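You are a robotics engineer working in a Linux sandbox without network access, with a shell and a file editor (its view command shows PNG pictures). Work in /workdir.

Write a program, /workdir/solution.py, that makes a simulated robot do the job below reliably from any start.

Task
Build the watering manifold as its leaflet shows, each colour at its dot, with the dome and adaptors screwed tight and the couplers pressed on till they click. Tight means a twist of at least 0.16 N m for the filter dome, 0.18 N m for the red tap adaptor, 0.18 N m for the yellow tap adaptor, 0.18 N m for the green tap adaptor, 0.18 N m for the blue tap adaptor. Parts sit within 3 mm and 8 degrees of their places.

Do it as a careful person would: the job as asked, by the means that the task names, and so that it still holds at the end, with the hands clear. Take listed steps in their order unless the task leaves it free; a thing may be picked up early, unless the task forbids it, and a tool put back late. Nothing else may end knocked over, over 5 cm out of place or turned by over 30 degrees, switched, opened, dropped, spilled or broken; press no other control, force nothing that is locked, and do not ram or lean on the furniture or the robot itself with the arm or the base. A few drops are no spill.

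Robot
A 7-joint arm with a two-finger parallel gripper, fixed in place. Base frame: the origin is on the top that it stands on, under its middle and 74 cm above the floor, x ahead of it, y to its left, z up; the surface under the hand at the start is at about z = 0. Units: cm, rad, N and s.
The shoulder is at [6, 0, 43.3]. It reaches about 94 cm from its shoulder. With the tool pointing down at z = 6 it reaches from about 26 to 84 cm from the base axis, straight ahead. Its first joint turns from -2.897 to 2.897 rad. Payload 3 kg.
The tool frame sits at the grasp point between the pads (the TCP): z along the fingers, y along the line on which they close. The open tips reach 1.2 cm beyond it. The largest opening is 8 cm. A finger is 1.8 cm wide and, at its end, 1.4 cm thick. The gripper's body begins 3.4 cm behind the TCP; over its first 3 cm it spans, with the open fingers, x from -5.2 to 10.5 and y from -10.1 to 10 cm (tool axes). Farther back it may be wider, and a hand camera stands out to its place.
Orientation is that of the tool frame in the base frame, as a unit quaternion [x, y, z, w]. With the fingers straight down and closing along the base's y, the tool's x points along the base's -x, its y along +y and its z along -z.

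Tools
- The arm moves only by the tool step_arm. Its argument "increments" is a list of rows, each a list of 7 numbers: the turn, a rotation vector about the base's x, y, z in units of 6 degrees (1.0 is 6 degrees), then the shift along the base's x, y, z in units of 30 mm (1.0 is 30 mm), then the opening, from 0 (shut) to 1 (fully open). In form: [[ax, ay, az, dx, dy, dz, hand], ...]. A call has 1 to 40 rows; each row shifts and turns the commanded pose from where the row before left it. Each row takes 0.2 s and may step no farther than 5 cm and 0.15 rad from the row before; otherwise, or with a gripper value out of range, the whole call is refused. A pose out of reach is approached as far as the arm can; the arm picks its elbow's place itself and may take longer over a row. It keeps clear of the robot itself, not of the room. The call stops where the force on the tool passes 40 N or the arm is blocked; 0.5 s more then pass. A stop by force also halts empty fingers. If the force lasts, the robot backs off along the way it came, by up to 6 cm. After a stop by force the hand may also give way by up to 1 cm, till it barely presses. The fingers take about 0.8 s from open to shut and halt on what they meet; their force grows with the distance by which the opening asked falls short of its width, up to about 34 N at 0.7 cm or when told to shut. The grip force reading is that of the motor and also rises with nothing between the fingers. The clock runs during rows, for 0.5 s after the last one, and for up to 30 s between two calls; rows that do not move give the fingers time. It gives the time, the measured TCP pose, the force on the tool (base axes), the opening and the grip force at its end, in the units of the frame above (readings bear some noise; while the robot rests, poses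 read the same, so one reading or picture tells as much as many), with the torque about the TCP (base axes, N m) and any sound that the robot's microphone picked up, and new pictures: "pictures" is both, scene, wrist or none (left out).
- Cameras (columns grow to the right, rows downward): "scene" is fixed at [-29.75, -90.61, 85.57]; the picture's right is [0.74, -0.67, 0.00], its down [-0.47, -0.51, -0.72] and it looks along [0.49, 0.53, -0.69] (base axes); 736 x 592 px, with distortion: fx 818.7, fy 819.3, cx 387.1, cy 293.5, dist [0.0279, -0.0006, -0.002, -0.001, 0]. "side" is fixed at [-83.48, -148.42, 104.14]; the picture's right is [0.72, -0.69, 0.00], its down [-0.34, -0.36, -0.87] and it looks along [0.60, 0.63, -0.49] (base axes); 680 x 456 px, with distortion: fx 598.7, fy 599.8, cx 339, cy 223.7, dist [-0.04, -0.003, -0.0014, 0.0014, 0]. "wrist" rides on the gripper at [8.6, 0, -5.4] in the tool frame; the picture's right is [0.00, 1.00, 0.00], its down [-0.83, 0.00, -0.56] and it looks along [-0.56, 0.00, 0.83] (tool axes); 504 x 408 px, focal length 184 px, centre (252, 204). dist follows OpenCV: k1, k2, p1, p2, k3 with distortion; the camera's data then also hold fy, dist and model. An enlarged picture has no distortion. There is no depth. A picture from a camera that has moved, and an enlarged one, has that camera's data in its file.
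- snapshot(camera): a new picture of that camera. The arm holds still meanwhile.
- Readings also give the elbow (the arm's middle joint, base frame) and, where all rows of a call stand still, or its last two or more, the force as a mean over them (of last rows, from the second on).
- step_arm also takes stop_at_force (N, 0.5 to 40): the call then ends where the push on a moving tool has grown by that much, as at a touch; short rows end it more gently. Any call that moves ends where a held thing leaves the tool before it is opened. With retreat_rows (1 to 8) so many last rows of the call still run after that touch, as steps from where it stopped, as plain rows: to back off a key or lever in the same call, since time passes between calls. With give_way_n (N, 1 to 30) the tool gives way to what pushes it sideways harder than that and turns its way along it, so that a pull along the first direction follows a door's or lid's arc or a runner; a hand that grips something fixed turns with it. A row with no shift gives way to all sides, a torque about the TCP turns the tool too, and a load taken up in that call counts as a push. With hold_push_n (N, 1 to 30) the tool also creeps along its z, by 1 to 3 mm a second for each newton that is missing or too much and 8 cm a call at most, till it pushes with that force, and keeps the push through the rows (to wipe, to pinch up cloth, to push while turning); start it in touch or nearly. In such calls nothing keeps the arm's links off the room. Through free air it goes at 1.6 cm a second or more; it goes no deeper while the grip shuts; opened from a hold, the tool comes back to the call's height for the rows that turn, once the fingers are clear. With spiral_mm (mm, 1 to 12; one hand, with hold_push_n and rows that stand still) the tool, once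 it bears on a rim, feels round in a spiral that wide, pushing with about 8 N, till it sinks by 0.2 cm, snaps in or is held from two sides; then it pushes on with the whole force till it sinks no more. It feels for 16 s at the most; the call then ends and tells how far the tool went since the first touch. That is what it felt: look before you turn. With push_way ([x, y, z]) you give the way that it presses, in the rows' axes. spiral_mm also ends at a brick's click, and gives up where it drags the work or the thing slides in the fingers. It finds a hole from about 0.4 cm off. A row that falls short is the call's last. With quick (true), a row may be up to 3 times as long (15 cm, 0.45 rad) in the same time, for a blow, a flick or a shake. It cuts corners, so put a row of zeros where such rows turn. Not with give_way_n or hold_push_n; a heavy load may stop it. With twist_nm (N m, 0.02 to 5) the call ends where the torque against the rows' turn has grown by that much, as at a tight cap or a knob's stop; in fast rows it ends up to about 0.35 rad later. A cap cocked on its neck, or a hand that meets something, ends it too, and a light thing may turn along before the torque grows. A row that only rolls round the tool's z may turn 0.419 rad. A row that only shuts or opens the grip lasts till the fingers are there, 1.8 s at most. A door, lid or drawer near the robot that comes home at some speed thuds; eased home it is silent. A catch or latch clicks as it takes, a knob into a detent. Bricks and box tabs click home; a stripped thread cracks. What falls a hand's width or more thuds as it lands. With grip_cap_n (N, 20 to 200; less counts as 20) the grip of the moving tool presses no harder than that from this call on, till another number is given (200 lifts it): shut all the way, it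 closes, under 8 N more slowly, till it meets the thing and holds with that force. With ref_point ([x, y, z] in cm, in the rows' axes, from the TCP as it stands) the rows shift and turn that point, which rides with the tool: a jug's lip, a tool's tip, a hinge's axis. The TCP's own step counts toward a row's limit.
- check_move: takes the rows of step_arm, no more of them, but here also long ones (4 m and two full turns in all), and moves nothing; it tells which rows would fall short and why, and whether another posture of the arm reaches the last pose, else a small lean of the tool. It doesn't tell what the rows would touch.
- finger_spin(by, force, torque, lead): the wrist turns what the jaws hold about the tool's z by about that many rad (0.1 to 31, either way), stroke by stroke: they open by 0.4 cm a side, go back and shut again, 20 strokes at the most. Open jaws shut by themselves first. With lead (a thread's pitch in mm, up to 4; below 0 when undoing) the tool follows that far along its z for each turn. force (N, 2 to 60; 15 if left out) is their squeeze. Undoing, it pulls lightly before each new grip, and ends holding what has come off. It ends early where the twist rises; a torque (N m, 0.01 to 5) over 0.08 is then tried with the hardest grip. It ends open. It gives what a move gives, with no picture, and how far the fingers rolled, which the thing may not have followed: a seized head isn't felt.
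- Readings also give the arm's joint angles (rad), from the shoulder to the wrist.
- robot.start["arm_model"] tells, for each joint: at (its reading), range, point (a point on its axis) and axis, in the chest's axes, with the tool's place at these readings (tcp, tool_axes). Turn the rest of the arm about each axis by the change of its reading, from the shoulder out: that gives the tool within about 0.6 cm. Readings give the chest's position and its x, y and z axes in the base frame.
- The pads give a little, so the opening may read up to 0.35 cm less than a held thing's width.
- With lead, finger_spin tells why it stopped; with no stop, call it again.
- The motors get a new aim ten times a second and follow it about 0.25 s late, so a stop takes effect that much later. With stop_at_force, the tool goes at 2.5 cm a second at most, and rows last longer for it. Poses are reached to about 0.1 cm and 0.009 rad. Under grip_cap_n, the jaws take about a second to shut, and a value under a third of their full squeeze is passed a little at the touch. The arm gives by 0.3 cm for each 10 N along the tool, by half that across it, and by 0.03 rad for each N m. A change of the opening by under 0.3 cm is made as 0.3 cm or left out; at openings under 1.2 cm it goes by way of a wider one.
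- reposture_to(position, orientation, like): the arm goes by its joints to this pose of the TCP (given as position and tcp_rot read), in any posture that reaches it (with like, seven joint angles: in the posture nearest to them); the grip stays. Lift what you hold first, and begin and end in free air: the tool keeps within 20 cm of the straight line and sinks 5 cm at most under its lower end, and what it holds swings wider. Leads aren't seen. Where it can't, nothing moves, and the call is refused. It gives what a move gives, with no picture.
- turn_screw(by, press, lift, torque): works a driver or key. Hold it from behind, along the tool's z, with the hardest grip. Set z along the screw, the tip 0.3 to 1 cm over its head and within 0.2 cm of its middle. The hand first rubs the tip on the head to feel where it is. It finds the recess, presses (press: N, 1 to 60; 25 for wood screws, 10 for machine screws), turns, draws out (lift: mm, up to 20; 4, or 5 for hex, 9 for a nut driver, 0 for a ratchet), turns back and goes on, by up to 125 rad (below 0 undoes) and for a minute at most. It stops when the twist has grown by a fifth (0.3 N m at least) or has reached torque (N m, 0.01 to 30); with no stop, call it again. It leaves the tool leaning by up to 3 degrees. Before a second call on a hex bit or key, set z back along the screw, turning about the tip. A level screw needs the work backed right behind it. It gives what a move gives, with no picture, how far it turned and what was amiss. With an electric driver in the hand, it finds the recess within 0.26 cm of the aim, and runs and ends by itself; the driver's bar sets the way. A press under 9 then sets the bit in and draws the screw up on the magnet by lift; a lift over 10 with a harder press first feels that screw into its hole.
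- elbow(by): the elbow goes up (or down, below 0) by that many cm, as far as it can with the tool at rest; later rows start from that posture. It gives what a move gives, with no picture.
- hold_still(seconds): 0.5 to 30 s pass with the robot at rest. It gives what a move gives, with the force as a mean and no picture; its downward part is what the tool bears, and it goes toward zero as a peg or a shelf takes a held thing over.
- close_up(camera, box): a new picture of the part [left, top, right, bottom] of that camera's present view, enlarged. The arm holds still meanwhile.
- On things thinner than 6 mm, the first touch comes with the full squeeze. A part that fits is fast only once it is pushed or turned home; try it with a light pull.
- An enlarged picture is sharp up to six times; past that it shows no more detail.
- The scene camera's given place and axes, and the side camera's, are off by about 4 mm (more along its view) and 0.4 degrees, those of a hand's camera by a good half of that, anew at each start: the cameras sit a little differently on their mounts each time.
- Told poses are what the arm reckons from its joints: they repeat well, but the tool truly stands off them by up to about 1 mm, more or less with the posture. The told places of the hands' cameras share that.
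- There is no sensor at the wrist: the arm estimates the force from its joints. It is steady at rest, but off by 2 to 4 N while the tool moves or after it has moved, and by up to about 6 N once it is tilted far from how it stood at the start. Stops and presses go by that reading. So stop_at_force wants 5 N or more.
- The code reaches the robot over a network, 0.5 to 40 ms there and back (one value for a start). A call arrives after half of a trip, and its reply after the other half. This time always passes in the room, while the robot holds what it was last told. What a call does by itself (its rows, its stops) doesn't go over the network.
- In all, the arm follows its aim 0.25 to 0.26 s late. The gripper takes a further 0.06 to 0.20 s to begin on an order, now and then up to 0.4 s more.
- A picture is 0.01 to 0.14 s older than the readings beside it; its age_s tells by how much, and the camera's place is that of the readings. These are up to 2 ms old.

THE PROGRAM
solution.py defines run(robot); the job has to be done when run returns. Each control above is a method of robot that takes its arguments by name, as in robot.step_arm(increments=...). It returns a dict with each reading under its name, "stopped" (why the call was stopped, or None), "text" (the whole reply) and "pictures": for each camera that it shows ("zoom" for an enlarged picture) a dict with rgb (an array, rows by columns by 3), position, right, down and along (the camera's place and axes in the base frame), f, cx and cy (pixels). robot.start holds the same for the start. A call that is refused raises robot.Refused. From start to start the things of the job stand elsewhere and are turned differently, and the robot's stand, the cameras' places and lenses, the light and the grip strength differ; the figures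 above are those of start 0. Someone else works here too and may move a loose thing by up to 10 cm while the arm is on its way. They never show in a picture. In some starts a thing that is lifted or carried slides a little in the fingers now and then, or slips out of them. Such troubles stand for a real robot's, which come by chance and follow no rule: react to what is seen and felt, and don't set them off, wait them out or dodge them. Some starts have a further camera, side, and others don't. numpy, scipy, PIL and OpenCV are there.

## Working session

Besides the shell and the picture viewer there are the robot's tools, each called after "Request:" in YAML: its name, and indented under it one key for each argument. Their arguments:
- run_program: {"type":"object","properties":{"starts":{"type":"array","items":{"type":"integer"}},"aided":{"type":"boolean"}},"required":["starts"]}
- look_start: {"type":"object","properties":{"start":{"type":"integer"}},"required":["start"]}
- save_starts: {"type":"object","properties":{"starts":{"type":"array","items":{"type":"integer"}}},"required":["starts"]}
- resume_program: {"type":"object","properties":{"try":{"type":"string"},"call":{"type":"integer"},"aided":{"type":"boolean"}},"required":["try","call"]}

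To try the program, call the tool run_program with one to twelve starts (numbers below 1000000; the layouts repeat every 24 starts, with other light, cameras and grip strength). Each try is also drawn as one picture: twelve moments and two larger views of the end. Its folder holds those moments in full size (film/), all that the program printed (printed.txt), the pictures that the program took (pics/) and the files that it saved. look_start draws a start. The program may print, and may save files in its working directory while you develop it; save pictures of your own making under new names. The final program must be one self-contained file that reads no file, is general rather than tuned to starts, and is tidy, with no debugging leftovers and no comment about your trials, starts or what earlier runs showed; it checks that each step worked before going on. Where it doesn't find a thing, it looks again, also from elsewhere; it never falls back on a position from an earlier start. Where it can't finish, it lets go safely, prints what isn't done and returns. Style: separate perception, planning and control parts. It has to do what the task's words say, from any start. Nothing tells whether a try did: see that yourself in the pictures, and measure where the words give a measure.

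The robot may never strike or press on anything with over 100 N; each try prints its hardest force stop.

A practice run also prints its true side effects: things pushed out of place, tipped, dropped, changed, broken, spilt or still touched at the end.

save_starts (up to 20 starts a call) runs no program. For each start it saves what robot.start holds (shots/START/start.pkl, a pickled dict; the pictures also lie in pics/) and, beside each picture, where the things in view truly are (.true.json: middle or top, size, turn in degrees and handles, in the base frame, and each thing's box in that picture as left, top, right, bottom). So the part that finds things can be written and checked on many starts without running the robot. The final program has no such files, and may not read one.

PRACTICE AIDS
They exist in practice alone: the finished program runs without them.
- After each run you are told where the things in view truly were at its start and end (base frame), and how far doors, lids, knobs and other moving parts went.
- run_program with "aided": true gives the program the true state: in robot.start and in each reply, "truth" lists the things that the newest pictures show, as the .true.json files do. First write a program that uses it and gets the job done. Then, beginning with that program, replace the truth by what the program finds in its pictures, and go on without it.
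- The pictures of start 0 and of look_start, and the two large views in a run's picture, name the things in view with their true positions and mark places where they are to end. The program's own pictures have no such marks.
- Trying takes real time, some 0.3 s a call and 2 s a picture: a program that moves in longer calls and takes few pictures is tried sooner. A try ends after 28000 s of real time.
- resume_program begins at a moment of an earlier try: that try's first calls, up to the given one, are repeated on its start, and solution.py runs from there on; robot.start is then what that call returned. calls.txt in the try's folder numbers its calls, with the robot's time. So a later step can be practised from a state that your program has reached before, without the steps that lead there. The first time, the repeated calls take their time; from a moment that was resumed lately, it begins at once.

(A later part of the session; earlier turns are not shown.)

Request:
run_program:
  starts: [2,3,4,6,7,10,11,37]
  aided: true

```text
start 2: the program ran to its end; ended at 771 s after 491 calls; force stops 0; side effects: none; picture: runs/025_start2/film.png
truly, at the start (base frame, cm): watering manifold middle [40.2, -36.0, 3.8], turned -92.0 degrees; filter screen middle [29.5, -23.1, 3.0], turned -6.0 degrees; flow insert middle [12.5, -67.9, 1.3], turned 147.0 degrees; flow insert middle [54.2, -65.5, 1.3], turned 117.0 degrees; flow insert middle [29.4, -38.9, 1.3], turned 28.0 degrees; flow insert middle [46.3, -61.4, 1.3], turned 96.0 degrees; filter dome middle [48.7, 3.2, 2.4], turned -71.0 degrees; red tap adaptor middle [24.2, -5.3, 1.6], turned 90.0 degrees; red hose coupler middle [14.5, -52.7, 1.5], turned -163.0 degrees; yellow tap adaptor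 middle [15.5, -21.5, 1.6], turned 116.0 degrees; yellow hose coupler middle [20.4, -42.8, 1.5], turned -32.0 degrees; green tap adaptor middle [28.8, 4.8, 1.6], turned -149.0 degrees; green hose coupler middle [24.0, -62.5, 1.5], turned 108.0 degrees; blue tap adaptor middle [42.0, -10.6, 1.6], turned 146.0 degrees; blue hose coupler middle [27.8, -47.8, 1.5], turned -86.0 degrees
truly, at the end (base frame, cm): watering manifold middle [40.2, -35.9, 3.8], turned -92.0 degrees; filter screen middle [40.8, -22.4, 9.0], turned -19.0 degrees; flow insert middle [12.5, -67.9, 1.3], turned 147.0 degrees; flow insert middle [54.2, -65.5, 1.3], turned 117.0 degrees; flow insert middle [29.4, -38.9, 1.3], turned 28.0 degrees; flow insert middle [46.3, -61.4, 1.3], turned 96.0 degrees; filter dome middle [40.7, -22.4, 9.5], turned -116.0 degrees; red tap adaptor middle [24.2, -5.3, 1.6], turned 90.0 degrees; red hose coupler middle [14.5, -52.7, 1.5], turned -163.0 degrees; yellow tap adaptor middle [15.5, -21.5, 1.6], turned 116.0 degrees; yellow hose coupler middle [20.4, -42.8, 1.5], turned -32.0 degrees; green tap adaptor middle [28.8, 4.8, 1.6], turned -149.0 degrees; green hose coupler middle [24.0, -62.5, 1.5], turned 108.0 degrees; blue tap adaptor middle [43.9, 2.0, 2.5], turned -105.0 degrees; blue hose coupler middle [27.8, -47.8, 1.5], turned -86.0 degrees; leaflet middle [57.9, -34.8, 13.3], turned -90.0 degrees
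Stopped, because filter dome: the part cannot be grasped. Not done: filter dome, outlet 1 flow insert, outlet 2 flow insert, outlet 3 flow insert, outlet 4 flow insert, red tap adaptor, yellow tap adaptor, green tap adaptor, blue tap adaptor, red hose coupler, yellow hose coupler, green hose coupler, blue hose coupler.

start 3: the program ran to its end; ended at 1519 s after 977 calls; force stops 2, the hardest at 56 N; side effects: none; picture: runs/025_start3/film.png
truly, at the start (base frame, cm): watering manifold middle [40.1, 3.0, 3.8], turned -90.0 degrees; filter screen middle [13.3, 40.8, 3.0], turned -97.0 degrees; flow insert middle [30.4, 6.7, 1.3], turned -43.0 degrees; flow insert middle [11.7, -31.2, 1.3], turned 79.0 degrees; flow insert middle [21.1, -28.4, 1.3], turned -29.0 degrees; flow insert middle [50.1, -19.1, 1.3], turned 143.0 degrees; filter dome middle [39.0, 46.1, 2.4], turned 119.0 degrees; red tap adaptor middle [21.7, 23.9, 2.5], turned -176.0 degrees; red hose coupler middle [22.6, -20.7, 1.5], turned -25.0 degrees; yellow tap adaptor middle [28.5, 15.4, 1.6], turned 75.0 degrees; yellow hose coupler middle [24.5, -3.8, 1.5], turned -33.0 degrees; green tap adaptor middle [23.7, 40.5, 1.6], turned -136.0 degrees; green hose coupler middle [28.9, -31.6, 1.5], turned -92.0 degrees; blue hose coupler middle [23.5, -10.9, 1.5], turned 162.0 degrees; leaflet middle [56.9, 6.2, 13.3], turned -90.0 degrees; insert block middle [34.5, -21.3, 0.9], turned -90.0 degrees
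truly, at the end (base frame, cm): watering manifold middle [39.8, 3.0, 3.8], turned -91.0 degrees; filter screen middle [40.1, 16.4, 9.0], turned -113.0 degrees; flow insert middle [40.0, 9.0, 7.5], turned -90.0 degrees; flow insert middle [39.6, -10.5, 7.5], turned 123.0 degrees; flow insert middle [39.8, -4.0, 7.5], turned -75.0 degrees; flow insert middle [39.9, 2.5, 7.5], turned 103.0 degrees; filter dome middle [40.1, 16.5, 9.5], turned 71.0 degrees; red tap adaptor middle [40.0, 9.0, 8.9], turned -70.0 degrees; red hose coupler middle [40.0, 9.0, 12.1], turned 56.0 degrees; yellow tap adaptor middle [39.8, 2.5, 8.9], turned 101.0 degrees; yellow hose coupler middle [39.8, 2.5, 12.1], turned 51.0 degrees; green tap adaptor middle [39.7, -4.0, 8.9], turned -29.0 degrees; green hose coupler middle [39.7, -4.0, 12.1], turned 19.0 degrees; blue tap adaptor middle [39.6, -10.5, 8.9], turned 41.0 degrees; blue hose coupler middle [39.6, -10.5, 12.1], turned 40.0 degrees; insert block middle [34.5, -21.3, 0.9], turned -90.0 degrees
truly, parts that move: rubbish wheelie bin lid turns from 0 (shut) to 110 (open) degrees: -0 at the start, -0 to -0 on the way, -0 at the end
The manifold is built.

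start 4: the program ran to its end; ended at 1491 s after 946 calls; force stops 1, the hardest at 50 N; side effects: none; picture: runs/025_start4/film.png
truly, at the start (base frame, cm): watering manifold middle [46.5, -8.7, 3.8], turned -141.0 degrees; filter screen middle [58.9, 22.7, 3.0], turned 29.0 degrees; flow insert middle [29.5, -22.3, 1.3], turned 3.0 degrees; flow insert middle [33.5, 0.6, 1.3], turned 135.0 degrees; flow insert middle [9.0, -31.0, 1.3], turned 25.0 degrees; flow insert middle [4.9, -35.4, 1.3], turned 58.0 degrees; filter dome middle [63.0, 15.7, 2.4], turned 73.0 degrees; red tap adaptor middle [49.9, 14.1, 1.6], turned 50.0 degrees; red hose coupler middle [17.0, -6.3, 1.5], turned 167.0 degrees; yellow tap adaptor middle [30.9, 10.1, 1.6], turned 49.0 degrees; yellow hose coupler middle [23.5, -11.3, 1.5], turned -64.0 degrees; green tap adaptor middle [45.9, 20.8, 1.6], turned -84.0 degrees; green hose coupler middle [5.6, -19.4, 1.5], turned -167.0 degrees; blue tap adaptor middle [38.5, 10.5, 2.5], turned 122.0 degrees; blue hose coupler middle [14.9, -15.8, 1.5], turned 77.0 degrees
truly, at the end (base frame, cm): watering manifold middle [46.5, -8.8, 3.8], turned -141.0 degrees; filter screen middle [57.0, -0.4, 9.0], turned -45.0 degrees; flow insert middle [46.1, -9.1, 7.5], turned -16.0 degrees; flow insert middle [51.2, -5.0, 7.5], turned 68.0 degrees; flow insert middle [41.1, -13.2, 7.5], turned 57.0 degrees; flow insert middle [36.0, -17.3, 7.5], turned 29.0 degrees; filter dome middle [57.0, -0.3, 9.5], turned 50.0 degrees; red tap adaptor middle [51.1, -5.0, 8.9], turned 121.0 degrees; red hose coupler middle [51.1, -5.0, 12.1], turned 44.0 degrees; yellow tap adaptor middle [46.1, -9.1, 8.9], turned 6.0 degrees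; yellow hose coupler middle [46.1, -9.1, 12.1], turned 120.0 degrees; green tap adaptor middle [41.0, -13.2, 8.9], turned 1.0 degrees; green hose coupler middle [41.0, -13.2, 12.1], turned 42.0 degrees; blue tap adaptor middle [36.0, -17.3, 8.9], turned 64.0 degrees; blue hose coupler middle [36.0, -17.3, 12.1], turned 50.0 degrees; leaflet middle [56.4, -25.5, 13.3], turned -135.0 degrees
The manifold is built.

start 6: the program ran to its end; ended at 1768 s after 1140 calls; force stops 4, the hardest at 48 N; side effects: none; picture: runs/025_start6/film.png
truly, at the start (base frame, cm): watering manifold middle [38.6, -18.1, 3.8], turned -134.0 degrees; filter screen middle [57.6, 18.4, 3.0], turned -143.0 degrees; flow insert middle [14.6, -23.0, 1.3], turned 89.0 degrees; flow insert middle [2.0, -46.9, 1.3], turned -98.0 degrees; flow insert middle [22.5, -12.1, 1.3], turned 147.0 degrees; flow insert middle [10.0, -43.0, 1.3], turned 45.0 degrees; filter dome middle [57.8, 2.8, 2.4], turned 99.0 degrees; red tap adaptor middle [35.6, 17.0, 1.6], turned 154.0 degrees; red hose coupler middle [7.9, -18.5, 1.5], turned -94.0 degrees; yellow tap adaptor middle [38.6, 4.7, 1.6], turned -46.0 degrees; yellow hose coupler middle [32.2, -3.5, 1.5], turned -19.0 degrees; green tap adaptor middle [41.2, 23.7, 1.6], turned 70.0 degrees; green hose coupler middle [3.5, -26.2, 3.0], turned 155.0 degrees; blue tap adaptor middle [48.1, 5.2, 1.6], turned 21.0 degrees; blue hose coupler middle [17.0, -16.1, 1.5], turned 56.0 degrees
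truly, at the end (base frame, cm): watering manifold middle [38.3, -18.0, 3.8], turned -134.0 degrees; filter screen middle [47.8, -8.3, 9.0], turned 154.0 degrees; flow insert middle [38.0, -18.4, 7.5], turned -30.0 degrees; flow insert middle [29.0, -27.7, 7.5], turned -159.0 degrees; flow insert middle [42.6, -13.7, 7.5], turned 51.0 degrees; flow insert middle [33.5, -23.0, 7.5], turned 15.0 degrees; filter dome middle [47.8, -8.3, 9.5], turned 73.0 degrees; red tap adaptor middle [42.5, -13.7, 8.9], turned 80.0 degrees; red hose coupler middle [42.5, -13.7, 12.1], turned -150.0 degrees; yellow tap adaptor middle [38.0, -18.3, 8.9], turned -23.0 degrees; yellow hose coupler middle [38.0, -18.3, 12.1], turned -6.0 degrees; green tap adaptor middle [33.5, -23.0, 8.9], turned 68.0 degrees; green hose coupler middle [33.5, -23.0, 12.1], turned 79.0 degrees; blue tap adaptor middle [28.9, -27.6, 8.9], turned -43.0 degrees; blue hose coupler middle [28.9, -27.6, 12.1], turned -120.0 degrees; leaflet middle [51.7, -30.2, 13.3], turned -135.0 degrees
The manifold is built.

start 7: the program ran to its end; ended at 1399 s after 916 calls; force stops 5, the hardest at 50 N; side effects: none; picture: runs/025_start7/film.png
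truly, at the start (base frame, cm): watering manifold middle [39.5, -34.8, 3.8], turned -89.0 degrees; filter screen middle [41.7, -0.6, 3.0], turned -173.0 degrees; flow insert middle [39.0, -69.6, 1.3], turned -179.0 degrees; flow insert middle [21.4, -75.9, 1.3], turned 21.0 degrees; flow insert middle [25.7, -39.1, 1.3], turned 83.0 degrees; flow insert middle [22.1, -43.4, 1.3], turned 18.0 degrees; filter dome middle [26.3, -7.8, 2.4], turned 163.0 degrees; red tap adaptor middle [8.2, -19.7, 1.6], turned -100.0 degrees; red hose coupler middle [17.6, -53.9, 1.5], turned -13.0 degrees; yellow tap adaptor middle [17.2, -27.3, 1.6], turned -164.0 degrees; yellow hose coupler middle [17.1, -34.1, 1.5], turned -23.0 degrees; green tap adaptor middle [26.4, 6.1, 1.6], turned 64.0 degrees; green hose coupler middle [23.6, -63.3, 1.5], turned -175.0 degrees; blue tap adaptor middle [24.6, -29.5, 1.6], turned 88.0 degrees; blue hose coupler middle [29.3, -46.1, 1.5], turned 98.0 degrees; leaflet middle [57.4, -34.4, 13.3], turned -89.0 degrees
truly, at the end (base frame, cm): watering manifold middle [39.5, -34.7, 3.8], turned -90.0 degrees; filter screen middle [39.6, -21.2, 9.0], turned 176.0 degrees; flow insert middle [39.6, -41.7, 7.5], turned 148.0 degrees; flow insert middle [39.6, -48.3, 7.5], turned 2.0 degrees; flow insert middle [39.6, -28.7, 7.5], turned 37.0 degrees; flow insert middle [39.6, -35.2, 7.5], turned -21.0 degrees; filter dome middle [39.5, -21.2, 9.5], turned 39.0 degrees; red tap adaptor middle [39.5, -28.7, 8.9], turned -135.0 degrees; red hose coupler middle [39.5, -28.7, 12.1], turned -104.0 degrees; yellow tap adaptor middle [39.5, -35.2, 8.9], turned -120.0 degrees; yellow hose coupler middle [39.5, -35.2, 12.1], turned -117.0 degrees;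 green tap adaptor middle [39.6, -41.7, 8.9], turned 10.0 degrees; green hose coupler middle [39.6, -41.7, 12.1], turned -120.0 degrees; blue tap adaptor middle [39.6, -48.2, 8.9], turned -105.0 degrees; blue hose coupler middle [39.6, -48.2, 12.1], turned -113.0 degrees; leaflet middle [57.4, -34.4, 13.3], turned -89.0 degrees
The manifold is built.

start 10: the program ran to its end; ended at 1422 s after 933 calls; force stops 1, the hardest at 63 N; side effects: none; picture: runs/025_start10/film.png
truly, at the start (base frame, cm): watering manifold middle [55.3, -1.5, 3.8], turned -138.0 degrees; filter screen middle [58.5, 20.5, 3.0], turned 14.0 degrees; flow insert middle [49.4, 9.2, 1.3], turned 153.0 degrees; flow insert middle [27.5, 4.9, 1.3], turned -41.0 degrees; flow insert middle [39.4, -31.5, 1.3], turned -1.0 degrees; flow insert middle [32.6, -27.2, 1.3], turned 161.0 degrees; filter dome middle [74.3, 19.7, 2.4], turned 84.0 degrees; red tap adaptor middle [58.9, 29.7, 1.6], turned 129.0 degrees; red hose coupler middle [21.6, -14.9, 1.5], turned -44.0 degrees; yellow tap adaptor middle [39.3, 21.3, 1.6], turned -153.0 degrees; yellow hose coupler middle [36.7, -0.9, 3.0], turned 107.0 degrees; green tap adaptor middle [53.3, 41.8, 1.6], turned -121.0 degrees; green hose coupler middle [16.2, -25.5, 1.5], turned 70.0 degrees; blue tap adaptor middle [53.3, 27.7, 1.6], turned -40.0 degrees; blue hose coupler middle [25.6, -7.4, 1.5], turned 167.0 degrees
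truly, at the end (base frame, cm): watering manifold middle [55.2, -1.5, 3.8], turned -138.0 degrees; filter screen middle [65.1, 7.6, 9.0], turned -62.0 degrees; flow insert middle [59.7, 2.5, 7.5], turned 63.0 degrees; flow insert middle [54.9, -1.9, 7.5], turned -129.0 degrees; flow insert middle [45.3, -10.7, 7.5], turned -2.0 degrees; flow insert middle [50.1, -6.2, 7.5], turned -170.0 degrees; filter dome middle [65.2, 7.6, 9.5], turned 65.0 degrees; red tap adaptor middle [59.7, 2.5, 8.9], turned 90.0 degrees; red hose coupler middle [59.7, 2.5, 12.1], turned 37.0 degrees; yellow tap adaptor middle [54.9, -1.8, 8.9], turned 108.0 degrees; yellow hose coupler middle [54.9, -1.8, 12.1], turned 42.0 degrees; green tap adaptor middle [50.1, -6.2, 8.9], turned 108.0 degrees; green hose coupler middle [50.1, -6.2, 12.1], turned 68.0 degrees; blue tap adaptor middle [45.3, -10.6, 8.9], turned 62.0 degrees; blue hose coupler middle [45.3, -10.6, 12.1], turned 68.0 degrees; leaflet middle [65.8, -16.0, 13.3], turned -135.0 degrees
The manifold is built.

start 11: the program ran to its end; ended at 1538 s after 1004 calls; force stops 1, the hardest at 40 N; side effects: none; picture: runs/025_start11/film.png
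truly, at the start (base frame, cm): watering manifold middle [39.0, 15.2, 3.8], turned -90.0 degrees; filter screen middle [42.1, 49.2, 3.0], turned -40.0 degrees; flow insert middle [26.8, -3.0, 1.3], turned 87.0 degrees; flow insert middle [38.7, -23.1, 1.3], turned 24.0 degrees; flow insert middle [29.7, 9.3, 1.3], turned -56.0 degrees; flow insert middle [52.0, -11.3, 1.3], turned 137.0 degrees; filter dome middle [34.2, 37.6, 3.2], turned 174.0 degrees; red tap adaptor middle [20.6, 35.3, 1.6], turned -6.0 degrees; red hose coupler middle [16.4, -9.0, 1.5], turned -50.0 degrees; yellow tap adaptor middle [29.4, 30.0, 1.6], turned -81.0 degrees; yellow hose coupler middle [21.6, 15.9, 1.5], turned 10.0 degrees; green tap adaptor middle [20.3, 45.4, 1.6], turned 109.0 degrees; green hose coupler middle [20.2, -19.0, 1.5], turned 108.0 degrees; blue tap adaptor middle [20.5, 27.6, 1.6], turned -10.0 degrees; blue hose coupler middle [24.7, -10.0, 1.5], turned -71.0 degrees; leaflet middle [57.9, 15.2, 13.3], turned -90.0 degrees
truly, at the end (base frame, cm): watering manifold middle [38.8, 15.0, 3.8], turned -91.0 degrees; filter screen middle [39.1, 28.5, 9.0], turned -54.0 degrees; flow insert middle [38.8, 14.6, 7.5], turned 130.0 degrees; flow insert middle [38.8, 8.0, 7.5], turned -12.0 degrees; flow insert middle [39.0, 21.0, 7.5], turned -100.0 degrees; flow insert middle [38.7, 1.5, 7.5], turned 174.0 degrees; filter dome middle [39.0, 28.5, 9.5], turned -156.0 degrees; red tap adaptor middle [38.9, 21.0, 8.9], turned -130.0 degrees; red hose coupler middle [38.9, 21.0, 12.1], turned 8.0 degrees; yellow tap adaptor middle [38.8, 14.5, 8.9], turned 117.0 degrees; yellow hose coupler middle [38.8, 14.5, 12.1], turned 100.0 degrees; green tap adaptor middle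 [38.7, 8.0, 8.9], turned 133.0 degrees; green hose coupler middle [38.7, 8.0, 12.1], turned 64.0 degrees; blue tap adaptor middle [38.6, 1.5, 8.9], turned 58.0 degrees; blue hose coupler middle [38.6, 1.5, 12.1], turned 122.0 degrees; insert block middle [34.5, -11.3, 0.9], turned -90.0 degrees
The manifold is built.

start 37: the program ran to its end; ended at 1666 s after 1127 calls; force stops 1, the hardest at 50 N; side effects: none; picture: runs/025_start37/film.png
truly, at the start (base frame, cm): watering manifold middle [35.7, 40.5, 3.8], turned 179.0 degrees; filter screen middle [3.2, 29.0, 3.0], turned 93.0 degrees; flow insert middle [59.8, 25.9, 1.3], turned -6.0 degrees; flow insert middle [66.0, 48.2, 1.1], turned 178.0 degrees; flow insert middle [65.5, 27.0, 1.3], turned 26.0 degrees; flow insert middle [71.7, 25.1, 1.3], turned -145.0 degrees; filter dome middle [11.5, 34.5, 2.4], turned -148.0 degrees; red tap adaptor middle [18.3, 10.0, 1.6], turned -163.0 degrees; red hose coupler middle [47.4, 16.6, 1.5], turned -141.0 degrees; yellow tap adaptor middle [22.1, 21.7, 1.6], turned 141.0 degrees; yellow hose coupler middle [30.4, 24.0, 1.5], turned -56.0 degrees; green tap adaptor middle [-5.8, 26.6, 1.6], turned 17.0 degrees; green hose coupler middle [61.8, 13.5, 3.0], turned -113.0 degrees; blue tap adaptor middle [11.3, 25.2, 1.6], turned -74.0 degrees; blue hose coupler middle [37.0, 16.3, 1.5], turned 85.0 degrees; insert block middle [61.2, 40.9, 0.9], turned -2.0 degrees
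truly, at the end (base frame, cm): watering manifold middle [35.7, 40.4, 3.8], turned 179.0 degrees; filter screen middle [49.1, 40.1, 9.0], turned -11.0 degrees; flow insert middle [41.7, 40.3, 7.5], turned 72.0 degrees; flow insert middle [35.2, 40.4, 7.5], turned 167.0 degrees; flow insert middle [28.6, 40.5, 7.5], turned 1.0 degrees; flow insert middle [22.1, 40.6, 7.5], turned -140.0 degrees; filter dome middle [49.2, 40.2, 9.5], turned 119.0 degrees; red tap adaptor middle [41.7, 40.3, 8.9], turned 86.0 degrees; red hose coupler middle [41.7, 40.3, 12.1], turned -150.0 degrees; yellow tap adaptor middle [35.2, 40.4, 8.9], turned -44.0 degrees; yellow hose coupler middle [35.2, 40.4, 12.1], turned -83.0 degrees; green tap adaptor middle [28.7, 40.5, 8.9], turned 140.0 degrees; green hose coupler middle [28.7, 40.5, 12.1], turned 112.0 degrees; blue tap adaptor middle [22.2, 40.6, 8.9], turned -100.0 degrees; blue hose coupler middle [22.2, 40.6, 12.1], turned 44.0 degrees; leaflet middle [34.8, 57.9, 13.3], turned 0.0 degrees
The manifold is built.
```

```bash
cd /workdir; awk '/SEAT filter dome/{f=1} f' runs/025_start2/trace.txt | cut -c1-200 | head -50
```

```text
 123.1 SEAT filter dome
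 123.1  move  dome [48.77  3.17  2.4 ] t90 m0.78 open 6.8 skew 0 z [-0.06  0.6  -0.8 ] cost 2.0 to [43.81  6.43  5.59] 2.7
 131.1   #31 identify  dome [48.78  3.16  2.4 ] t90 m0.80 d17 err [ 0.08 -0.04 -0.  ] tilt 90 dyaw -0
 139.7  picked w 4.69
 151.4   touch left 0.84 at [43.8   6.46  5.63] lateral [-0.01  0.03]
 153.8  move  dome [43.81  6.9   3.2 ] t0 m0.80 open 6.8 skew 0 z [ 0.  0. -1.] cost 0.4
 160.4   #32 identify  dome [43.95  6.9   3.2 ] t0 m0.69 d16 err [ 0.05 -0.   -0.  ] tilt 0 dyaw 0
 169.4  picked w 4.72
 178.8   manifold [ 40.38 -36.04  -0.03] -92.04 n 3 misfit 0.007
 178.8   #33 in hand thought [-0.03  0.    1.79] seen [0. 0. 0.] pitch -0.1 m0.36 w4.72 true [-0.06  0.03 -0.01] tilt 0
 189.4   touch left 1.10 at [ 40.84 -22.59  11.86] lateral [-0.05 -0.02]
 273.4   screwed True free [-0.02  0.01  0.01 -0.07 -0.11  0.06 -0.03 -0.1   0.02  0.04 -0.06  0.12] then [0.18 0.5  0.57 0.28 0.44 0.67 0.33 0.47 0.65] force [-0.8  1.9  1.2]
 275.8   #34 on seat [-0.12  0.09  0.05] m0.20 true [-0.16  0.15  0.03] tilt 0
 275.8 TROUBLE in fill : the part is not on its seat | tool [ 40.81 -22.55  20.  ] w 5.67
 277.5  look round [43.81  6.9   3.2 ]
 279.8   #35 overview 2 spots
 279.8 SEAT filter dome
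 279.8  look round [43.81  6.9   3.2 ]
 285.7   #36 overview 3 spots
 285.7  look round [43.81  6.9   3.2 ]
 293.5   #37 overview 4 spots
 293.5  look round [43.81  6.9   3.2 ]
 297.1   #38 overview 2 spots
 297.1  look round [42.35  7.39  0.  ]
 300.9   #39 overview 3 spots
 300.9  look round [56.35  7.39  0.  ]
 306.0   #40 overview 0 spots
 306.0  look round [42.35 -6.61  0.  ]
 309.4   #41 identify blue adaptor [ 42.02 -10.62   1.6 ] t90 m0.83 d29 err [ 0.02 -0.02  0.  ] tilt 90 dyaw -5
 309.4   #42 overview 4 spots
 309.4  look round [28.35  7.39  0.  ]
 314.2   #43 identify green adaptor [28.89  4.75  1.6 ] t90 m0.78 d29 err [ 0.09 -0.05  0.  ] tilt 90 dyaw -5
 314.2   #44 overview 3 spots
 314.2  look round [56.35 -6.61  0.  ]
 321.6   #45 overview 2 spots
 321.6   #46 identify  insert [ 39.59 -15.13   1.09] t116 m-0.07 d30 err [10.19 23.77 -0.21] tilt 0 dyaw 0
 321.6  look round [28.35 -6.61  0.  ]
 330.5   #47 identify red adaptor [24.22 -5.27  1.6 ] t90 m0.84 d32 err [0.02 0.03 0.  ] tilt 90 dyaw -5
 330.5   #48 identify green adaptor [28.86  4.74  1.6 ] t90 m0.77 d36 err [ 0.06 -0.06  0.  ] tilt 90 dyaw -5
 330.5   #49 overview 4 spots
 330.5  look round [ 42.35 -20.61   0.  ]
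 342.6   #50 identify blue adaptor [ 42.   -10.62   1.6 ] t90 m0.81 d27 err [-0.   -0.02  0.  ] tilt 90 dyaw -4
 342.6   #51 overview 3 spots
 342.6  look round [ 28.35 -20.61   0.  ]
 349.3   #52 overview 8 spots
 349.3  look round [ 14.35 -20.61   0.  ]
 355.5   #53 identify yellow adaptor [ 15.44 -21.45   1.6 ] t90 m0.86 d36 err [-0.06  0.05  0.  ] tilt 90 dyaw -5
 355.5   #54 overview 4 spots
 355.5  look round [ 42.35 -34.61   0.  ]
 366.2   #55 overview 6 spots
```

```bash
cd /workdir; cat > dev/sum.sh <<'EOF'
#!/bin/bash
for d in /workdir/runs/$1*; do echo "== $(basename $d) spirals $(grep -c SPIRAL $d/trace.txt) $(tail -1 $d/trace.txt)"; grep "TROUBLE\|STOP\|HEARD\|REFUSED\|NOT AS\|moved\|SHOVE\|PULL\|screwed False" $d/trace.txt | sed -e 's/stopped in row//' -e 's/the force on the tool passed its limit at/F/' -e 's/(the readings are from after the stop); the[a-z ]*//' | cut -c1-140 | head -${2:-30}; done
EOF
chmod +x dev/sum.sh; for s in 3 4 6 7 10 11 37; do dev/sum.sh 025_start$s 30 | awk -v s="025_start$s" '/^==/{p=($2==s)} p'; done
```

```text
== 025_start3 spirals 3 1519.1 real 2165 s
 490.2   STOP  1: F 43 N [ 40.03 -10.4    9.04]
 550.9   STOP  3: it sank and bears again, or is held from two sides; the commanded pose is now the measured o [40.1   9.07  9.22]
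 554.0   STOP  10: F 56 N [39.89  8.85  9.22]
 555.4 TROUBLE in screw : the fingers do not find the part on its seat | tool [39.88  8.92  9.17] w 3.09
1196.2   manifold moved 0.23
1209.1   STOP  3: it sank and bears again, or is held from two sides; the commanded pose is now the measured o [40.02  8.98 12.98]
1269.0   STOP  12: the arm was blocked (forearm on something outside); the commanded pose is now the measured  [ 42.82 -33.82   2.24]
== 025_start4 spirals 1 1490.9 real 2004 s
 160.0   STOP  5: the held thing left the tool; the commanded pose is now the measured one [63.63 18.12  7.12]
 160.0 TROUBLE in pick : the part slipped out of the fingers | tool [63.63 18.12  7.12] w 3.1
 363.8   STOP  6: F 50 N [51.25 -4.9   9.34]
 364.5   SHOVE [51.25 -4.9   9.34] 
 408.8   STOP  3: it sank and bears again, or is held from two sides; the commanded pose is now the measured o [46.   -9.02  9.43]
1114.6   STOP the held thing left the tool; the commanded pose is now the measured one [39.29 12.76 10.99]
1114.6 TROUBLE in travel : the part slipped out of the fingers | tool [39.29 12.76 10.99] w 0.0
1164.2  NOT AS PLANNED w 5.04
== 025_start6 spirals 6 1767.5 real 2460 s
 123.6   manifold moved 0.16
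 159.9   STOP  2: the held thing left the tool; the commanded pose is now the measured one [59.57  3.72  9.49]
 159.9 TROUBLE in set_down : the part slipped out of the fingers | tool [59.57  3.72  9.49] w 4.19
 377.1   STOP  6: F 48 N [ 42.87 -13.75   9.28]
 377.9   SHOVE [ 42.87 -13.75   9.28] 
 380.5 TROUBLE in fill : the part is not home | tool [ 42.82 -13.72  18.59] w 3.1
 410.9   STOP  6: F 48 N [ 42.87 -13.89   9.29]
 411.6   SHOVE [ 42.87 -13.89   9.29] 
 455.6   STOP  3: it sank and bears again, or is held from two sides; the commanded pose is now the measured o [ 38.33 -18.5    9.35]
 549.2   STOP  12: the arm was blocked (arm near the robot's body); the commanded pose is now the measured one [35.77 16.93  2.69]
 928.1   STOP  3: it sank and bears again, or is held from two sides; the commanded pose is now the measured o [ 33.67 -23.13   9.22]
1082.7   STOP  3: it sank and bears again, or is held from two sides; the commanded pose is now the measured o [ 29.13 -27.77   9.41]
1088.3   STOP  3: it sank and bears again, or is held from two sides; the commanded pose is now the measured o [ 29.14 -27.78   9.41]
1089.6 TROUBLE in lower : the part does not go in | tool [ 29.1  -27.79  16.95] w 3.04
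1125.4   manifold moved 0.25
1230.2 TROUBLE in pick : the hand met something on its way down | tool [  7.88 -17.76   8.58] w 4.98
1250.5 TROUBLE in pick : the hand met something on its way down | tool [  7.85 -17.82   8.57] w 4.98
1269.4   STOP  2: F 40 N [  7.87 -17.85   2.97]
1270.5 TROUBLE in pick : the hand met something on its way down | tool [  7.86 -17.8    8.59] w 4.98
1582.4  NOT AS PLANNED w 5.02
1712.7   manifold moved 0.17
1726.2   STOP  3: it sank and bears again, or is held from two sides; the commanded pose is now the measured o [ 42.51 -13.64  13.  ]
1732.0 TROUBLE in fill : the part is not home | tool [ 42.56 -13.68  21.83] w 3.89
1759.3   STOP  5: F 47 N [ 42.68 -13.78  12.76]
1760.0   SHOVE [ 42.68 -13.78  12.76] 
1763.4   PULL True
== 025_start7 spirals 5 1399.2 real 1996 s
 136.9  NOT AS PLANNED w 6.75
 150.3  NOT AS PLANNED w 6.75
 164.3  NOT AS PLANNED w 6.75
 313.4   STOP  6: the torque grew by the amount asked; the commanded pose is now the measured one [ 39.35 -21.39  11.27]
 357.1   STOP  3: it sank and bears again, or is held from two sides; the commanded pose is now the measured o [ 39.47 -28.75   9.65]
 365.9   STOP  5: F 47 N [ 39.5  -28.77   9.3 ]
 366.6   SHOVE [ 39.5  -28.77   9.3 ] 
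 379.1   STOP  1: F 43 N [ 22.06 -43.43   2.96]
 404.3   STOP  6: F 44 N [ 39.6  -35.27   9.36]
 405.0   SHOVE [ 39.6  -35.27   9.36] 
 449.5   STOP  6: F 44 N [ 39.5  -41.78   9.36]
 450.2   SHOVE [ 39.5  -41.78   9.36] 
 491.4   STOP  3: it sank and bears again, or is held from two sides; the commanded pose is now the measured o [ 39.36 -48.2    9.56]
 501.0   STOP  6: F 50 N [ 39.38 -48.35   9.35]
 501.7   SHOVE [ 39.38 -48.35   9.35] 
 574.7   STOP  3: it sank and bears again, or is held from two sides; the commanded pose is now the measured o [ 39.39 -28.83   9.21]
 722.3   STOP  3: it sank and bears again, or is held from two sides; the commanded pose is now the measured o [ 39.41 -35.27   9.22]
1033.9   STOP  3: it sank and bears again, or is held from two sides; the commanded pose is now the measured o [ 39.55 -48.14   9.24]
== 025_start10 spirals 2 1422.3 real 2008 s
 373.2   STOP  6: F 63 N [54.96 -1.87  9.08]
 373.9   SHOVE [54.96 -1.87  9.08] 
 547.8   STOP  3: it sank and bears again, or is held from two sides; the commanded pose is now the measured o [59.72  2.44  9.29]
1161.5   STOP  3: it sank and bears again, or is held from two sides; the commanded pose is now the measured o [54.85 -1.89 13.09]
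1223.5   STOP  5: the held thing left the tool; the commanded pose is now the measured one [ 24.24 -32.91   8.23]
1223.5 TROUBLE in pick : the part slipped out of the fingers | tool [ 24.24 -32.91   8.23] w 0.49
== 025_start11 spirals 0 1537.8 real 2095 s
 224.2   STOP  6: the torque grew by the amount asked; the commanded pose is now the measured one [39.   28.68 11.26]
 512.6   STOP  6: F 40 N [39.09 21.19  9.2 ]
 514.0 TROUBLE in screw : the fingers do not find the part on its seat | tool [39.09 21.19  9.2 ] w 3.12
1130.9   STOP  1: the held thing left the tool; the commanded pose is now the measured one [ 39.88 -25.9    8.68]
1130.9 TROUBLE in travel : the part slipped out of the fingers | tool [ 39.88 -25.9    8.68] w 0.0
1434.6   STOP  6: the held thing left the tool; the commanded pose is now the measured one [24.29 -9.26  8.59]
1434.6 TROUBLE in pick : the part slipped out of the fingers | tool [24.29 -9.26  8.59] w 0.0
1468.6  NOT AS PLANNED w 5.02
== 025_start37 spirals 2 1666.5 real 2191 s
 115.1   STOP  4: the held thing left the tool; the commanded pose is now the measured one [ 3.14 28.96  9.39]
 115.1 TROUBLE in pick : the part slipped out of the fingers | tool [ 3.14 28.96  9.39] w 0.0
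 213.6   STOP the held thing left the tool; the commanded pose is now the measured one [ 5.94 38.19 10.56]
 213.6 TROUBLE in travel : the part slipped out of the fingers | tool [ 5.94 38.19 10.56] w 3.12
 257.1  NOT AS PLANNED w 6.71
 321.4 TROUBLE in screw : the fingers do not find the part on its seat | tool [49.47 40.13 11.85] w 4.79
 407.1   STOP  6: the torque grew by the amount asked; the commanded pose is now the measured one [49.15 40.34 11.34]
 658.7   STOP  5: F 50 N [22.13 40.74  9.37]
 659.4   SHOVE [22.13 40.74  9.37] 
 766.2   STOP  3: it sank and bears again, or is held from two sides; the commanded pose is now the measured o [41.76 40.33  9.17]
1274.9   STOP  3: it sank and bears again, or is held from two sides; the commanded pose is now the measured o [22.18 40.49  9.26]
1511.4  NOT AS PLANNED w 4.98
1588.2   STOP the held thing left the tool; the commanded pose is now the measured one [41.44 19.15  8.78]
1588.2 TROUBLE in travel : the part slipped out of the fingers | tool [41.44 19.15  8.78] w 0.0
```

```bash
cd /workdir; c() { grep -n "" runs/025_start$1/trace.txt | awk -F: -v a=$2 -v b=$3 '{t=$2+0} t>=a && t<=b' | cut -d: -f2- | cut -c1-190; echo; }; c 3 530 560; c 3 1245 1290; c 6 530 565;  c 6 1212 1290; c 7 120 190; c 11 500 515; c 37 300 325
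```

```text
 539.0   touch left 1.30 at [40.18  8.97  9.5 ] lateral [-0.06  0.06]
 550.9   STOP stopped in row 3: it sank and bears again, or is held from two sides; the commanded pose is now the measured o [40.1   9.07  9.22]
 550.9   SPIRAL 4.0 [40.1   9.07  9.22] stopped in row 3: it sank and bears again, or is held from two sides; the commanded pose is now the measured one l went since the first touch: [-0.08,
 554.0   STOP stopped in row 10: the force on the tool passed its limit at 56 N (the readings are from after the stop); the  [39.89  8.85  9.22]
 555.4 TROUBLE in screw : the fingers do not find the part on its seat | tool [39.88  8.92  9.17] w 3.09
 557.7  look round [39.88  8.92  9.17]

1256.3   touch left 0.83 at [ 42.74 -34.64   2.03] lateral [ 0.   -0.04]
1258.5  move yellow coupler [ 43.24 -32.76   1.5 ] t90 m0.79 open 5.0 skew 0 z [-0.15 -0.57 -0.81] cost 2.5 to [ 43.75 -37.25   2.14] 2.5
1263.3   #73 identify yellow coupler [ 43.01 -32.85   1.5 ] t90 m0.77 d11 err [ 0.01 -0.15  0.  ] tilt 90 dyaw -90
1269.0   STOP stopped in row 12: the arm was blocked (forearm on something outside); the commanded pose is now the measured  [ 42.82 -33.82   2.24]
1269.0   touch left 0.17 at [ 42.82 -33.82   2.24] lateral [ 0.03 -0.14]
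1271.9  picked w 2.87
1283.8   touch left 0.58 at [ 43.75 -37.27   1.92] lateral [-0.   -0.02]
1286.0  move yellow coupler [ 43.23 -37.79   3.  ] t0 m0.77 open 5.0 skew 0 z [ 0.  0. -1.] cost 0.2

 534.9   pressed [ 29.13 -27.75   9.03] 
 537.4   #54 on seat [-0.01 -0.07  0.04] m0.74 true [-0.03  0.12 -0.04] tilt 0
 537.4 DONE outlet 4 flow insert
 537.4 SEAT red tap adaptor
 537.4  move red adaptor [35.66 17.07  1.6 ] t90 m0.85 open 5.2 skew 0 z [ 0.5  -0.3  -0.81] cost 3.1 to [47.64 16.64  2.24] 2.7
 543.5   #55 identify red adaptor [35.56 17.05  1.6 ] t90 m0.87 d12 err [-0.04  0.05  0.  ] tilt 90 dyaw -5
 549.2   STOP stopped in row 12: the arm was blocked (arm near the robot's body); the commanded pose is now the measured one [35.77 16.93  2.69]
 553.1  picked w 3.14
 564.1   touch left 0.70 at [47.62 16.65  2.14] lateral [-0.02  0.01]

1214.5   #74 on seat [-0.03  0.02  0.14] m0.73 true [-0.08  0.12 -0.02] tilt 0
1214.5 DONE blue tap adaptor
1214.5 SEAT red hose coupler
1214.5  move red coupler [  7.87 -18.58   1.5 ] t90 m0.81 open 5.0 skew 0 z [ 0.06  0.81 -0.59] cost 2.9 to [  9.88 -45.02   2.21] 3.1
1222.6   #75 identify red coupler [  7.82 -18.59   1.5 ] t90 m0.82 d18 err [-0.08 -0.09  0.  ] tilt 90 dyaw -1
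1229.0   touch left 0.83 at [  7.93 -17.84   2.92] lateral [ 0.05 -0.04]
1230.2 TROUBLE in pick : the hand met something on its way down | tool [  7.88 -17.76   8.58] w 4.98
1232.2  look round [  7.87 -18.58   1.5 ]
1234.6   #76 identify blue coupler [ 17.04 -16.21   1.5 ] t90 m0.78 d31 err [ 0.04 -0.11  0.  ] tilt 90 dyaw -0
1234.6   #77 identify red coupler [  7.89 -18.61   1.5 ] t90 m0.79 d30 err [-0.01 -0.11  0.  ] tilt 90 dyaw -1
1234.6   #78 overview 3 spots
1234.6 SEAT red hose coupler
1234.6  move red coupler [  7.89 -18.61   1.5 ] t90 m0.79 open 5.0 skew 0 z [ 0.07  0.81 -0.59] cost 3.1 to [  6.4  -41.6    2.21] 3.6
1243.0   #79 identify red coupler [  7.81 -18.61   1.5 ] t90 m0.82 d18 err [-0.09 -0.11  0.  ] tilt 90 dyaw -1
1249.4   touch left 0.88 at [  7.86 -17.86   2.97] lateral [-0.01 -0.04]
1250.5 TROUBLE in pick : the hand met something on its way down | tool [  7.85 -17.82   8.57] w 4.98
1252.6  look round [  7.89 -18.61   1.5 ]
1254.8   #80 identify blue coupler [ 17.05 -16.2    1.5 ] t90 m0.78 d32 err [ 0.05 -0.1  -0.  ] tilt 90 dyaw -0
1254.8   #81 identify red coupler [  7.89 -18.61   1.5 ] t90 m0.82 d30 err [-0.01 -0.11  0.  ] tilt 90 dyaw -0
1254.8   #82 overview 2 spots
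1254.8 SEAT red hose coupler
1254.8  move red coupler [  7.89 -18.61   1.5 ] t90 m0.82 open 5.0 skew 0 z [ 0.06  0.81 -0.59] cost 3.5 to [  8.09 -46.77   2.21] 3.8
1263.0   #83 identify red coupler [  7.82 -18.62   1.5 ] t90 m0.82 d18 err [-0.08 -0.12  0.  ] tilt 90 dyaw -1
1269.4   STOP stopped in row 2: the force on the tool passed its limit at 40 N (the readings are from after the stop); the c [  7.87 -17.85   2.97]
1269.4   touch left 0.88 at [  7.87 -17.85   2.97] lateral [-0.01 -0.02]
1270.5 TROUBLE in pick : the hand met something on its way down | tool [  7.86 -17.8    8.59] w 4.98
1272.6  look round [  7.89 -18.61   1.5 ]
1274.7   #84 identify blue coupler [ 17.02 -16.18   1.5 ] t90 m0.78 d32 err [ 0.02 -0.08  0.  ] tilt 90 dyaw -0
1274.7   #85 identify red coupler [  7.88 -18.6    1.5 ] t90 m0.82 d30 err [-0.02 -0.1   0.  ] tilt 90 dyaw -1
1274.7   #86 overview 2 spots
1274.7 SEAT yellow hose coupler
1274.7  move yellow coupler [32.36 -3.51  1.5 ] t90 m0.77 open 5.0 skew 0 z [-0.43  0.15 -0.89] cost 1.5 to [37.77  9.31  1.99] 1.7
1284.9   #87 identify yellow coupler [32.29 -3.61  1.5 ] t90 m0.78 d18 err [ 0.09 -0.11  0.  ] tilt 90 dyaw -0

 126.0   touch left 0.40 at [ 39.41 -21.36  11.14] lateral [-0.05 -0.01]
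 128.0   #29 on seat [-0.03 -0.01  0.03] m0.68 true [ 0.03  0.03 -0.04] tilt 0
 128.0 DONE filter screen
 128.0 SEAT filter dome
 128.0  move  dome [26.26 -7.73  2.4 ] t90 m0.49 open 6.8 skew 0 z [-0.56  0.17 -0.81] cost 1.5 to [43.13 -0.04  2.66] 2.8
 136.9   #30 identify  dome [24.08 -7.01  3.2 ] t180 m0.38 d12 err [-2.22  0.79  0.8 ] tilt 90 dyaw -163
 136.9  NOT AS PLANNED w 6.75
 136.9  look round [26.26 -7.73  2.4 ]
 141.9   #31 overview 7 spots
 141.9   #32 identify  dome [26.3  -7.82  2.4 ] t90 m0.57 d30 err [ 0.   -0.02 -0.  ] tilt 90 dyaw -0
 141.9  move  dome [26.3  -7.82  2.4 ] t90 m0.57 open 6.8 skew 0 z [-0.56  0.17 -0.81] cost 1.4 to [43.13 -0.04  2.66] 2.8
 150.3   #33 identify  dome [23.83 -6.92  3.2 ] t180 m0.38 d12 err [-2.47  0.88  0.8 ] tilt 90 dyaw -163
 150.3  NOT AS PLANNED w 6.75
 150.3  move  dome [23.83 -6.92  3.2 ] t180 m0.38 open 6.8 skew 0 z [-0.76  0.28 -0.59] cost 1.9 to [42.08 -1.86  2.66] 3.4
 164.3   #34 identify  dome [26.51 -7.87  2.4 ] t90 m0.78 d17 err [ 0.21 -0.07 -0.  ] tilt 90 dyaw 1
 164.3  NOT AS PLANNED w 6.75
 164.3  move  dome [26.51 -7.87  2.4 ] t90 m0.78 open 6.8 skew 0 z [-0.56  0.17 -0.81] cost 1.3 to [43.13 -0.04  2.66] 2.7
 170.3   #35 identify  dome [26.37 -7.81  2.4 ] t90 m0.78 d16 err [ 0.07 -0.01  0.  ] tilt 90 dyaw 0
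 178.9  picked w 4.75
 185.7   touch left 0.77 at [43.11  0.01  2.63] lateral [-0.02  0.05]
 187.9  move  dome [42.62 -0.84  2.4 ] t90 m0.78 open 6.8 skew 0 z [ 0.29  0.51 -0.81] cost 2.0 to [42.86 -5.67  5.16] 2.2

 510.4   touch left 1.06 at [39.05 21.16  9.24] lateral [0.03 0.02]
 512.6   STOP stopped in row 6: the force on the tool passed its limit at 40 N (the readings are from after the stop); the c [39.09 21.19  9.2 ]
 514.0 TROUBLE in screw : the fingers do not find the part on its seat | tool [39.09 21.19  9.2 ] w 3.12

 309.1   manifold [35.67 40.48 -0.  ] 179.15 n 4 misfit 0.023
 309.1   #44 in hand thought [0.04 0.   1.84] seen [-0.   -0.    0.38] pitch 0.1 m0.42 w4.79 true [ 0.11  0.02 -0.03] tilt 0
 316.6   touch left 0.71 at [49.29 40.18 11.92] lateral [ 0.08 -0.12]
 321.4 TROUBLE in screw : the fingers do not find the part on its seat | tool [49.47 40.13 11.85] w 4.79
 323.6  look round [49.47 40.13 11.85]
```

```bash
cd /workdir; for s in 3 4 6 7 10 11 37; do echo "start $s"; grep -A8 "in hand.* w1\." runs/025_start$s/trace.txt | grep "in hand\|touch\|SPIRAL\|on seat\|pressed\|SHOVE" | sed -e 's/.*in hand.*true/| hand/' -e 's/.*touch left.*at \[ *[-0-9.]* *[-0-9.]*/ touch/' -e 's/lateral.*//' -e 's/.*SPIRAL.*/ SP/' -e 's/.*pressed \[ *[-0-9.]* *[-0-9.]*/ pressed/' -e 's/.*SHOVE \[ *[-0-9.]* *[-0-9.]*/ shove/' -e 's/.*on seat/ seat/' -e 's/ tilt [0-9]*//' | tr -d '\n' | tr '|' '\n'; echo; done | cut -c1-200
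```

```text
start 3

 hand [ 0.07 -0.03 -0.02] touch  9.65]  pressed  9.06]  seat [0.01 0.03 0.  ] m0.60 true [-0.04  0.09 -0.03]
 hand [ 0.23 -0.02 -0.09] touch  9.61]  pressed  9.06]  seat [-0.02  0.02  0.  ] m0.65 true [-0.1   0.09 -0.01]
 hand [ 0.   -0.02  0.05] touch  9.65]  pressed  9.05]  seat [-0.02 -0.03  0.05] m0.66 true [-0.07  0.11 -0.01]
 hand [0.11 0.07 0.01] touch  10.17]  SP pressed    9.04]  seat [-0.06  0.04 -0.02] m0.73 true [-0.18  0.21  0.03]
start 4

 hand [ 0.04 -0.01 -0.06] touch 10.04]  pressed   9.33]  shove   9.34]  seat [-0.01  0.07 -0.02] m0.67 true [ 0.01 -0.02 -0.02]
 hand [0.03 0.04 0.04] touch 10.22]  SP pressed  9.02]  seat [0.   0.04 0.13] m0.63 true [-0.04 -0.04 -0.03]
 hand [ 0.08 -0.06  0.  ] touch   9.7 ]  pressed   9.07]  seat [ 0.02  0.02 -0.  ] m0.64 true [ 0.04  0.07 -0.  ]
 hand [ 0.09 -0.04 -0.02] touch   9.76]  pressed   9.19]  seat [0.01 0.06 0.09] m0.66 true [-0.05 -0.05  0.  ]
start 6

 hand [ 0.02 -0.03  0.05] touch   9.81]  pressed   9.38]  shove   9.28]  seat [-0.03 -0.01  0.37] m0.70 true [-0.06  0.07  0.28]
 hand [-0.07 -0.05  0.03] touch  10.21]  SP pressed   9.02]  seat [-0.02 -0.04  0.05] m0.72 true [-0.12  0.02  0.06]
 hand [ 0.16 -0.01  0.06] touch   9.64]  pressed   9.03]  seat [0.01 0.02 0.04] m0.73 true [-0.06  0.08  0.01]
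 hand [ 0.17 -0.01  0.03] touch   9.53]  pressed   9.03]  seat [-0.01 -0.07  0.04] m0.74 true [-0.03  0.12 -0.04]
start 7

 hand [-0.05  0.08 -0.01] touch  10.36]  SP pressed   9.25]  shove   9.3 ]  seat [-0.02  0.01  0.21] m0.76 true [-0.09 -0.05  0.  ]
 hand [-0.07  0.04 -0.01] touch    9.87]  pressed   9.37]  shove   9.36]  seat [ 0.01 -0.06  0.15] m0.73 true [-0.02  0.08 -0.  ]
 hand [-0.1   0.    0.09] touch   9.8 ]  pressed   9.31]  shove   9.36]  seat [-0.01  0.01  0.14] m0.72 true [-0.01 -0.05 -0.01]
 hand [-0.09  0.04 -0.02] touch  10.1 ]  SP pressed   9.36]  shove   9.35]  seat [-0.01 -0.03  0.33] m0.66 true [-0.13 -0.06  0.01]
start 10

 hand [ 0.06 -0.03  0.01] touch 10.05]  pressed  9.11]  seat [-0.01  0.02 -0.  ] m0.61 true [-0.06  0.19  0.  ]
 hand [ 0.13 -0.05 -0.02] touch 10.1 ]  pressed  9.37]  shove  9.08]  seat [-0.03 -0.01  0.09] m0.65 true [-0.07  0.16 -0.01]
 hand [-0.04  0.08 -0.05] touch  9.59]  pressed  9.09]  seat [0.03 0.   0.09] m0.59 true [-0.05  0.25 -0.  ]
 hand [-0.02  0.07 -0.06] touch   9.74]  pressed   9.08]  seat [-0.03 -0.01  0.1 ] m0.61 true [-0.05  0.24 -0.  ]
start 11

 hand [-0.03  0.05  0.02] touch  9.62]  pressed  9.04]  seat [-0.02  0.   -0.02] m0.76 true [ 0.11  0.03 -0.  ]
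 hand [ 0.18 -0.01  0.06] touch  9.65]  pressed  9.21]  seat [-0.02  0.01 -0.19] m0.75 true [ 0.01  0.06 -0.03]
 hand [ 0.09 -0.03 -0.04] touch  9.69]  pressed  9.18]  seat [ 0.04 -0.07  0.04] m0.81 true [ 0.09 -0.08 -0.02]
 hand [0.04 0.02 0.03] touch  9.58]  pressed  9.03]  seat [-0.   -0.03  0.16] m0.81 true [0.08 0.04 0.06]
start 37

 hand [ 0.15 -0.02  0.06] touch  9.76]  pressed  9.15]  seat [-0.01  0.04 -0.13] m0.66 true [ 0.15  0.07 -0.02]
 hand [ 0.01  0.04 -0.07] touch   9.65]  pressed  9.2 ]  seat [ 0.07  0.04 -0.2 ] m0.65 true [ 0.15  0.04 -0.04]
 hand [0.01 0.09 0.01] touch  9.67]  pressed  9.23]  seat [-0.07  0.02 -0.14] m0.58 true [ 0.05  0.02 -0.03]
 hand [0.01 0.05 0.06] touch  9.7 ]  pressed  9.34]  shove  9.37]  seat [-0.02  0.01 -0.07] m0.52 true [ 0.04  0.01 -0.04]
```

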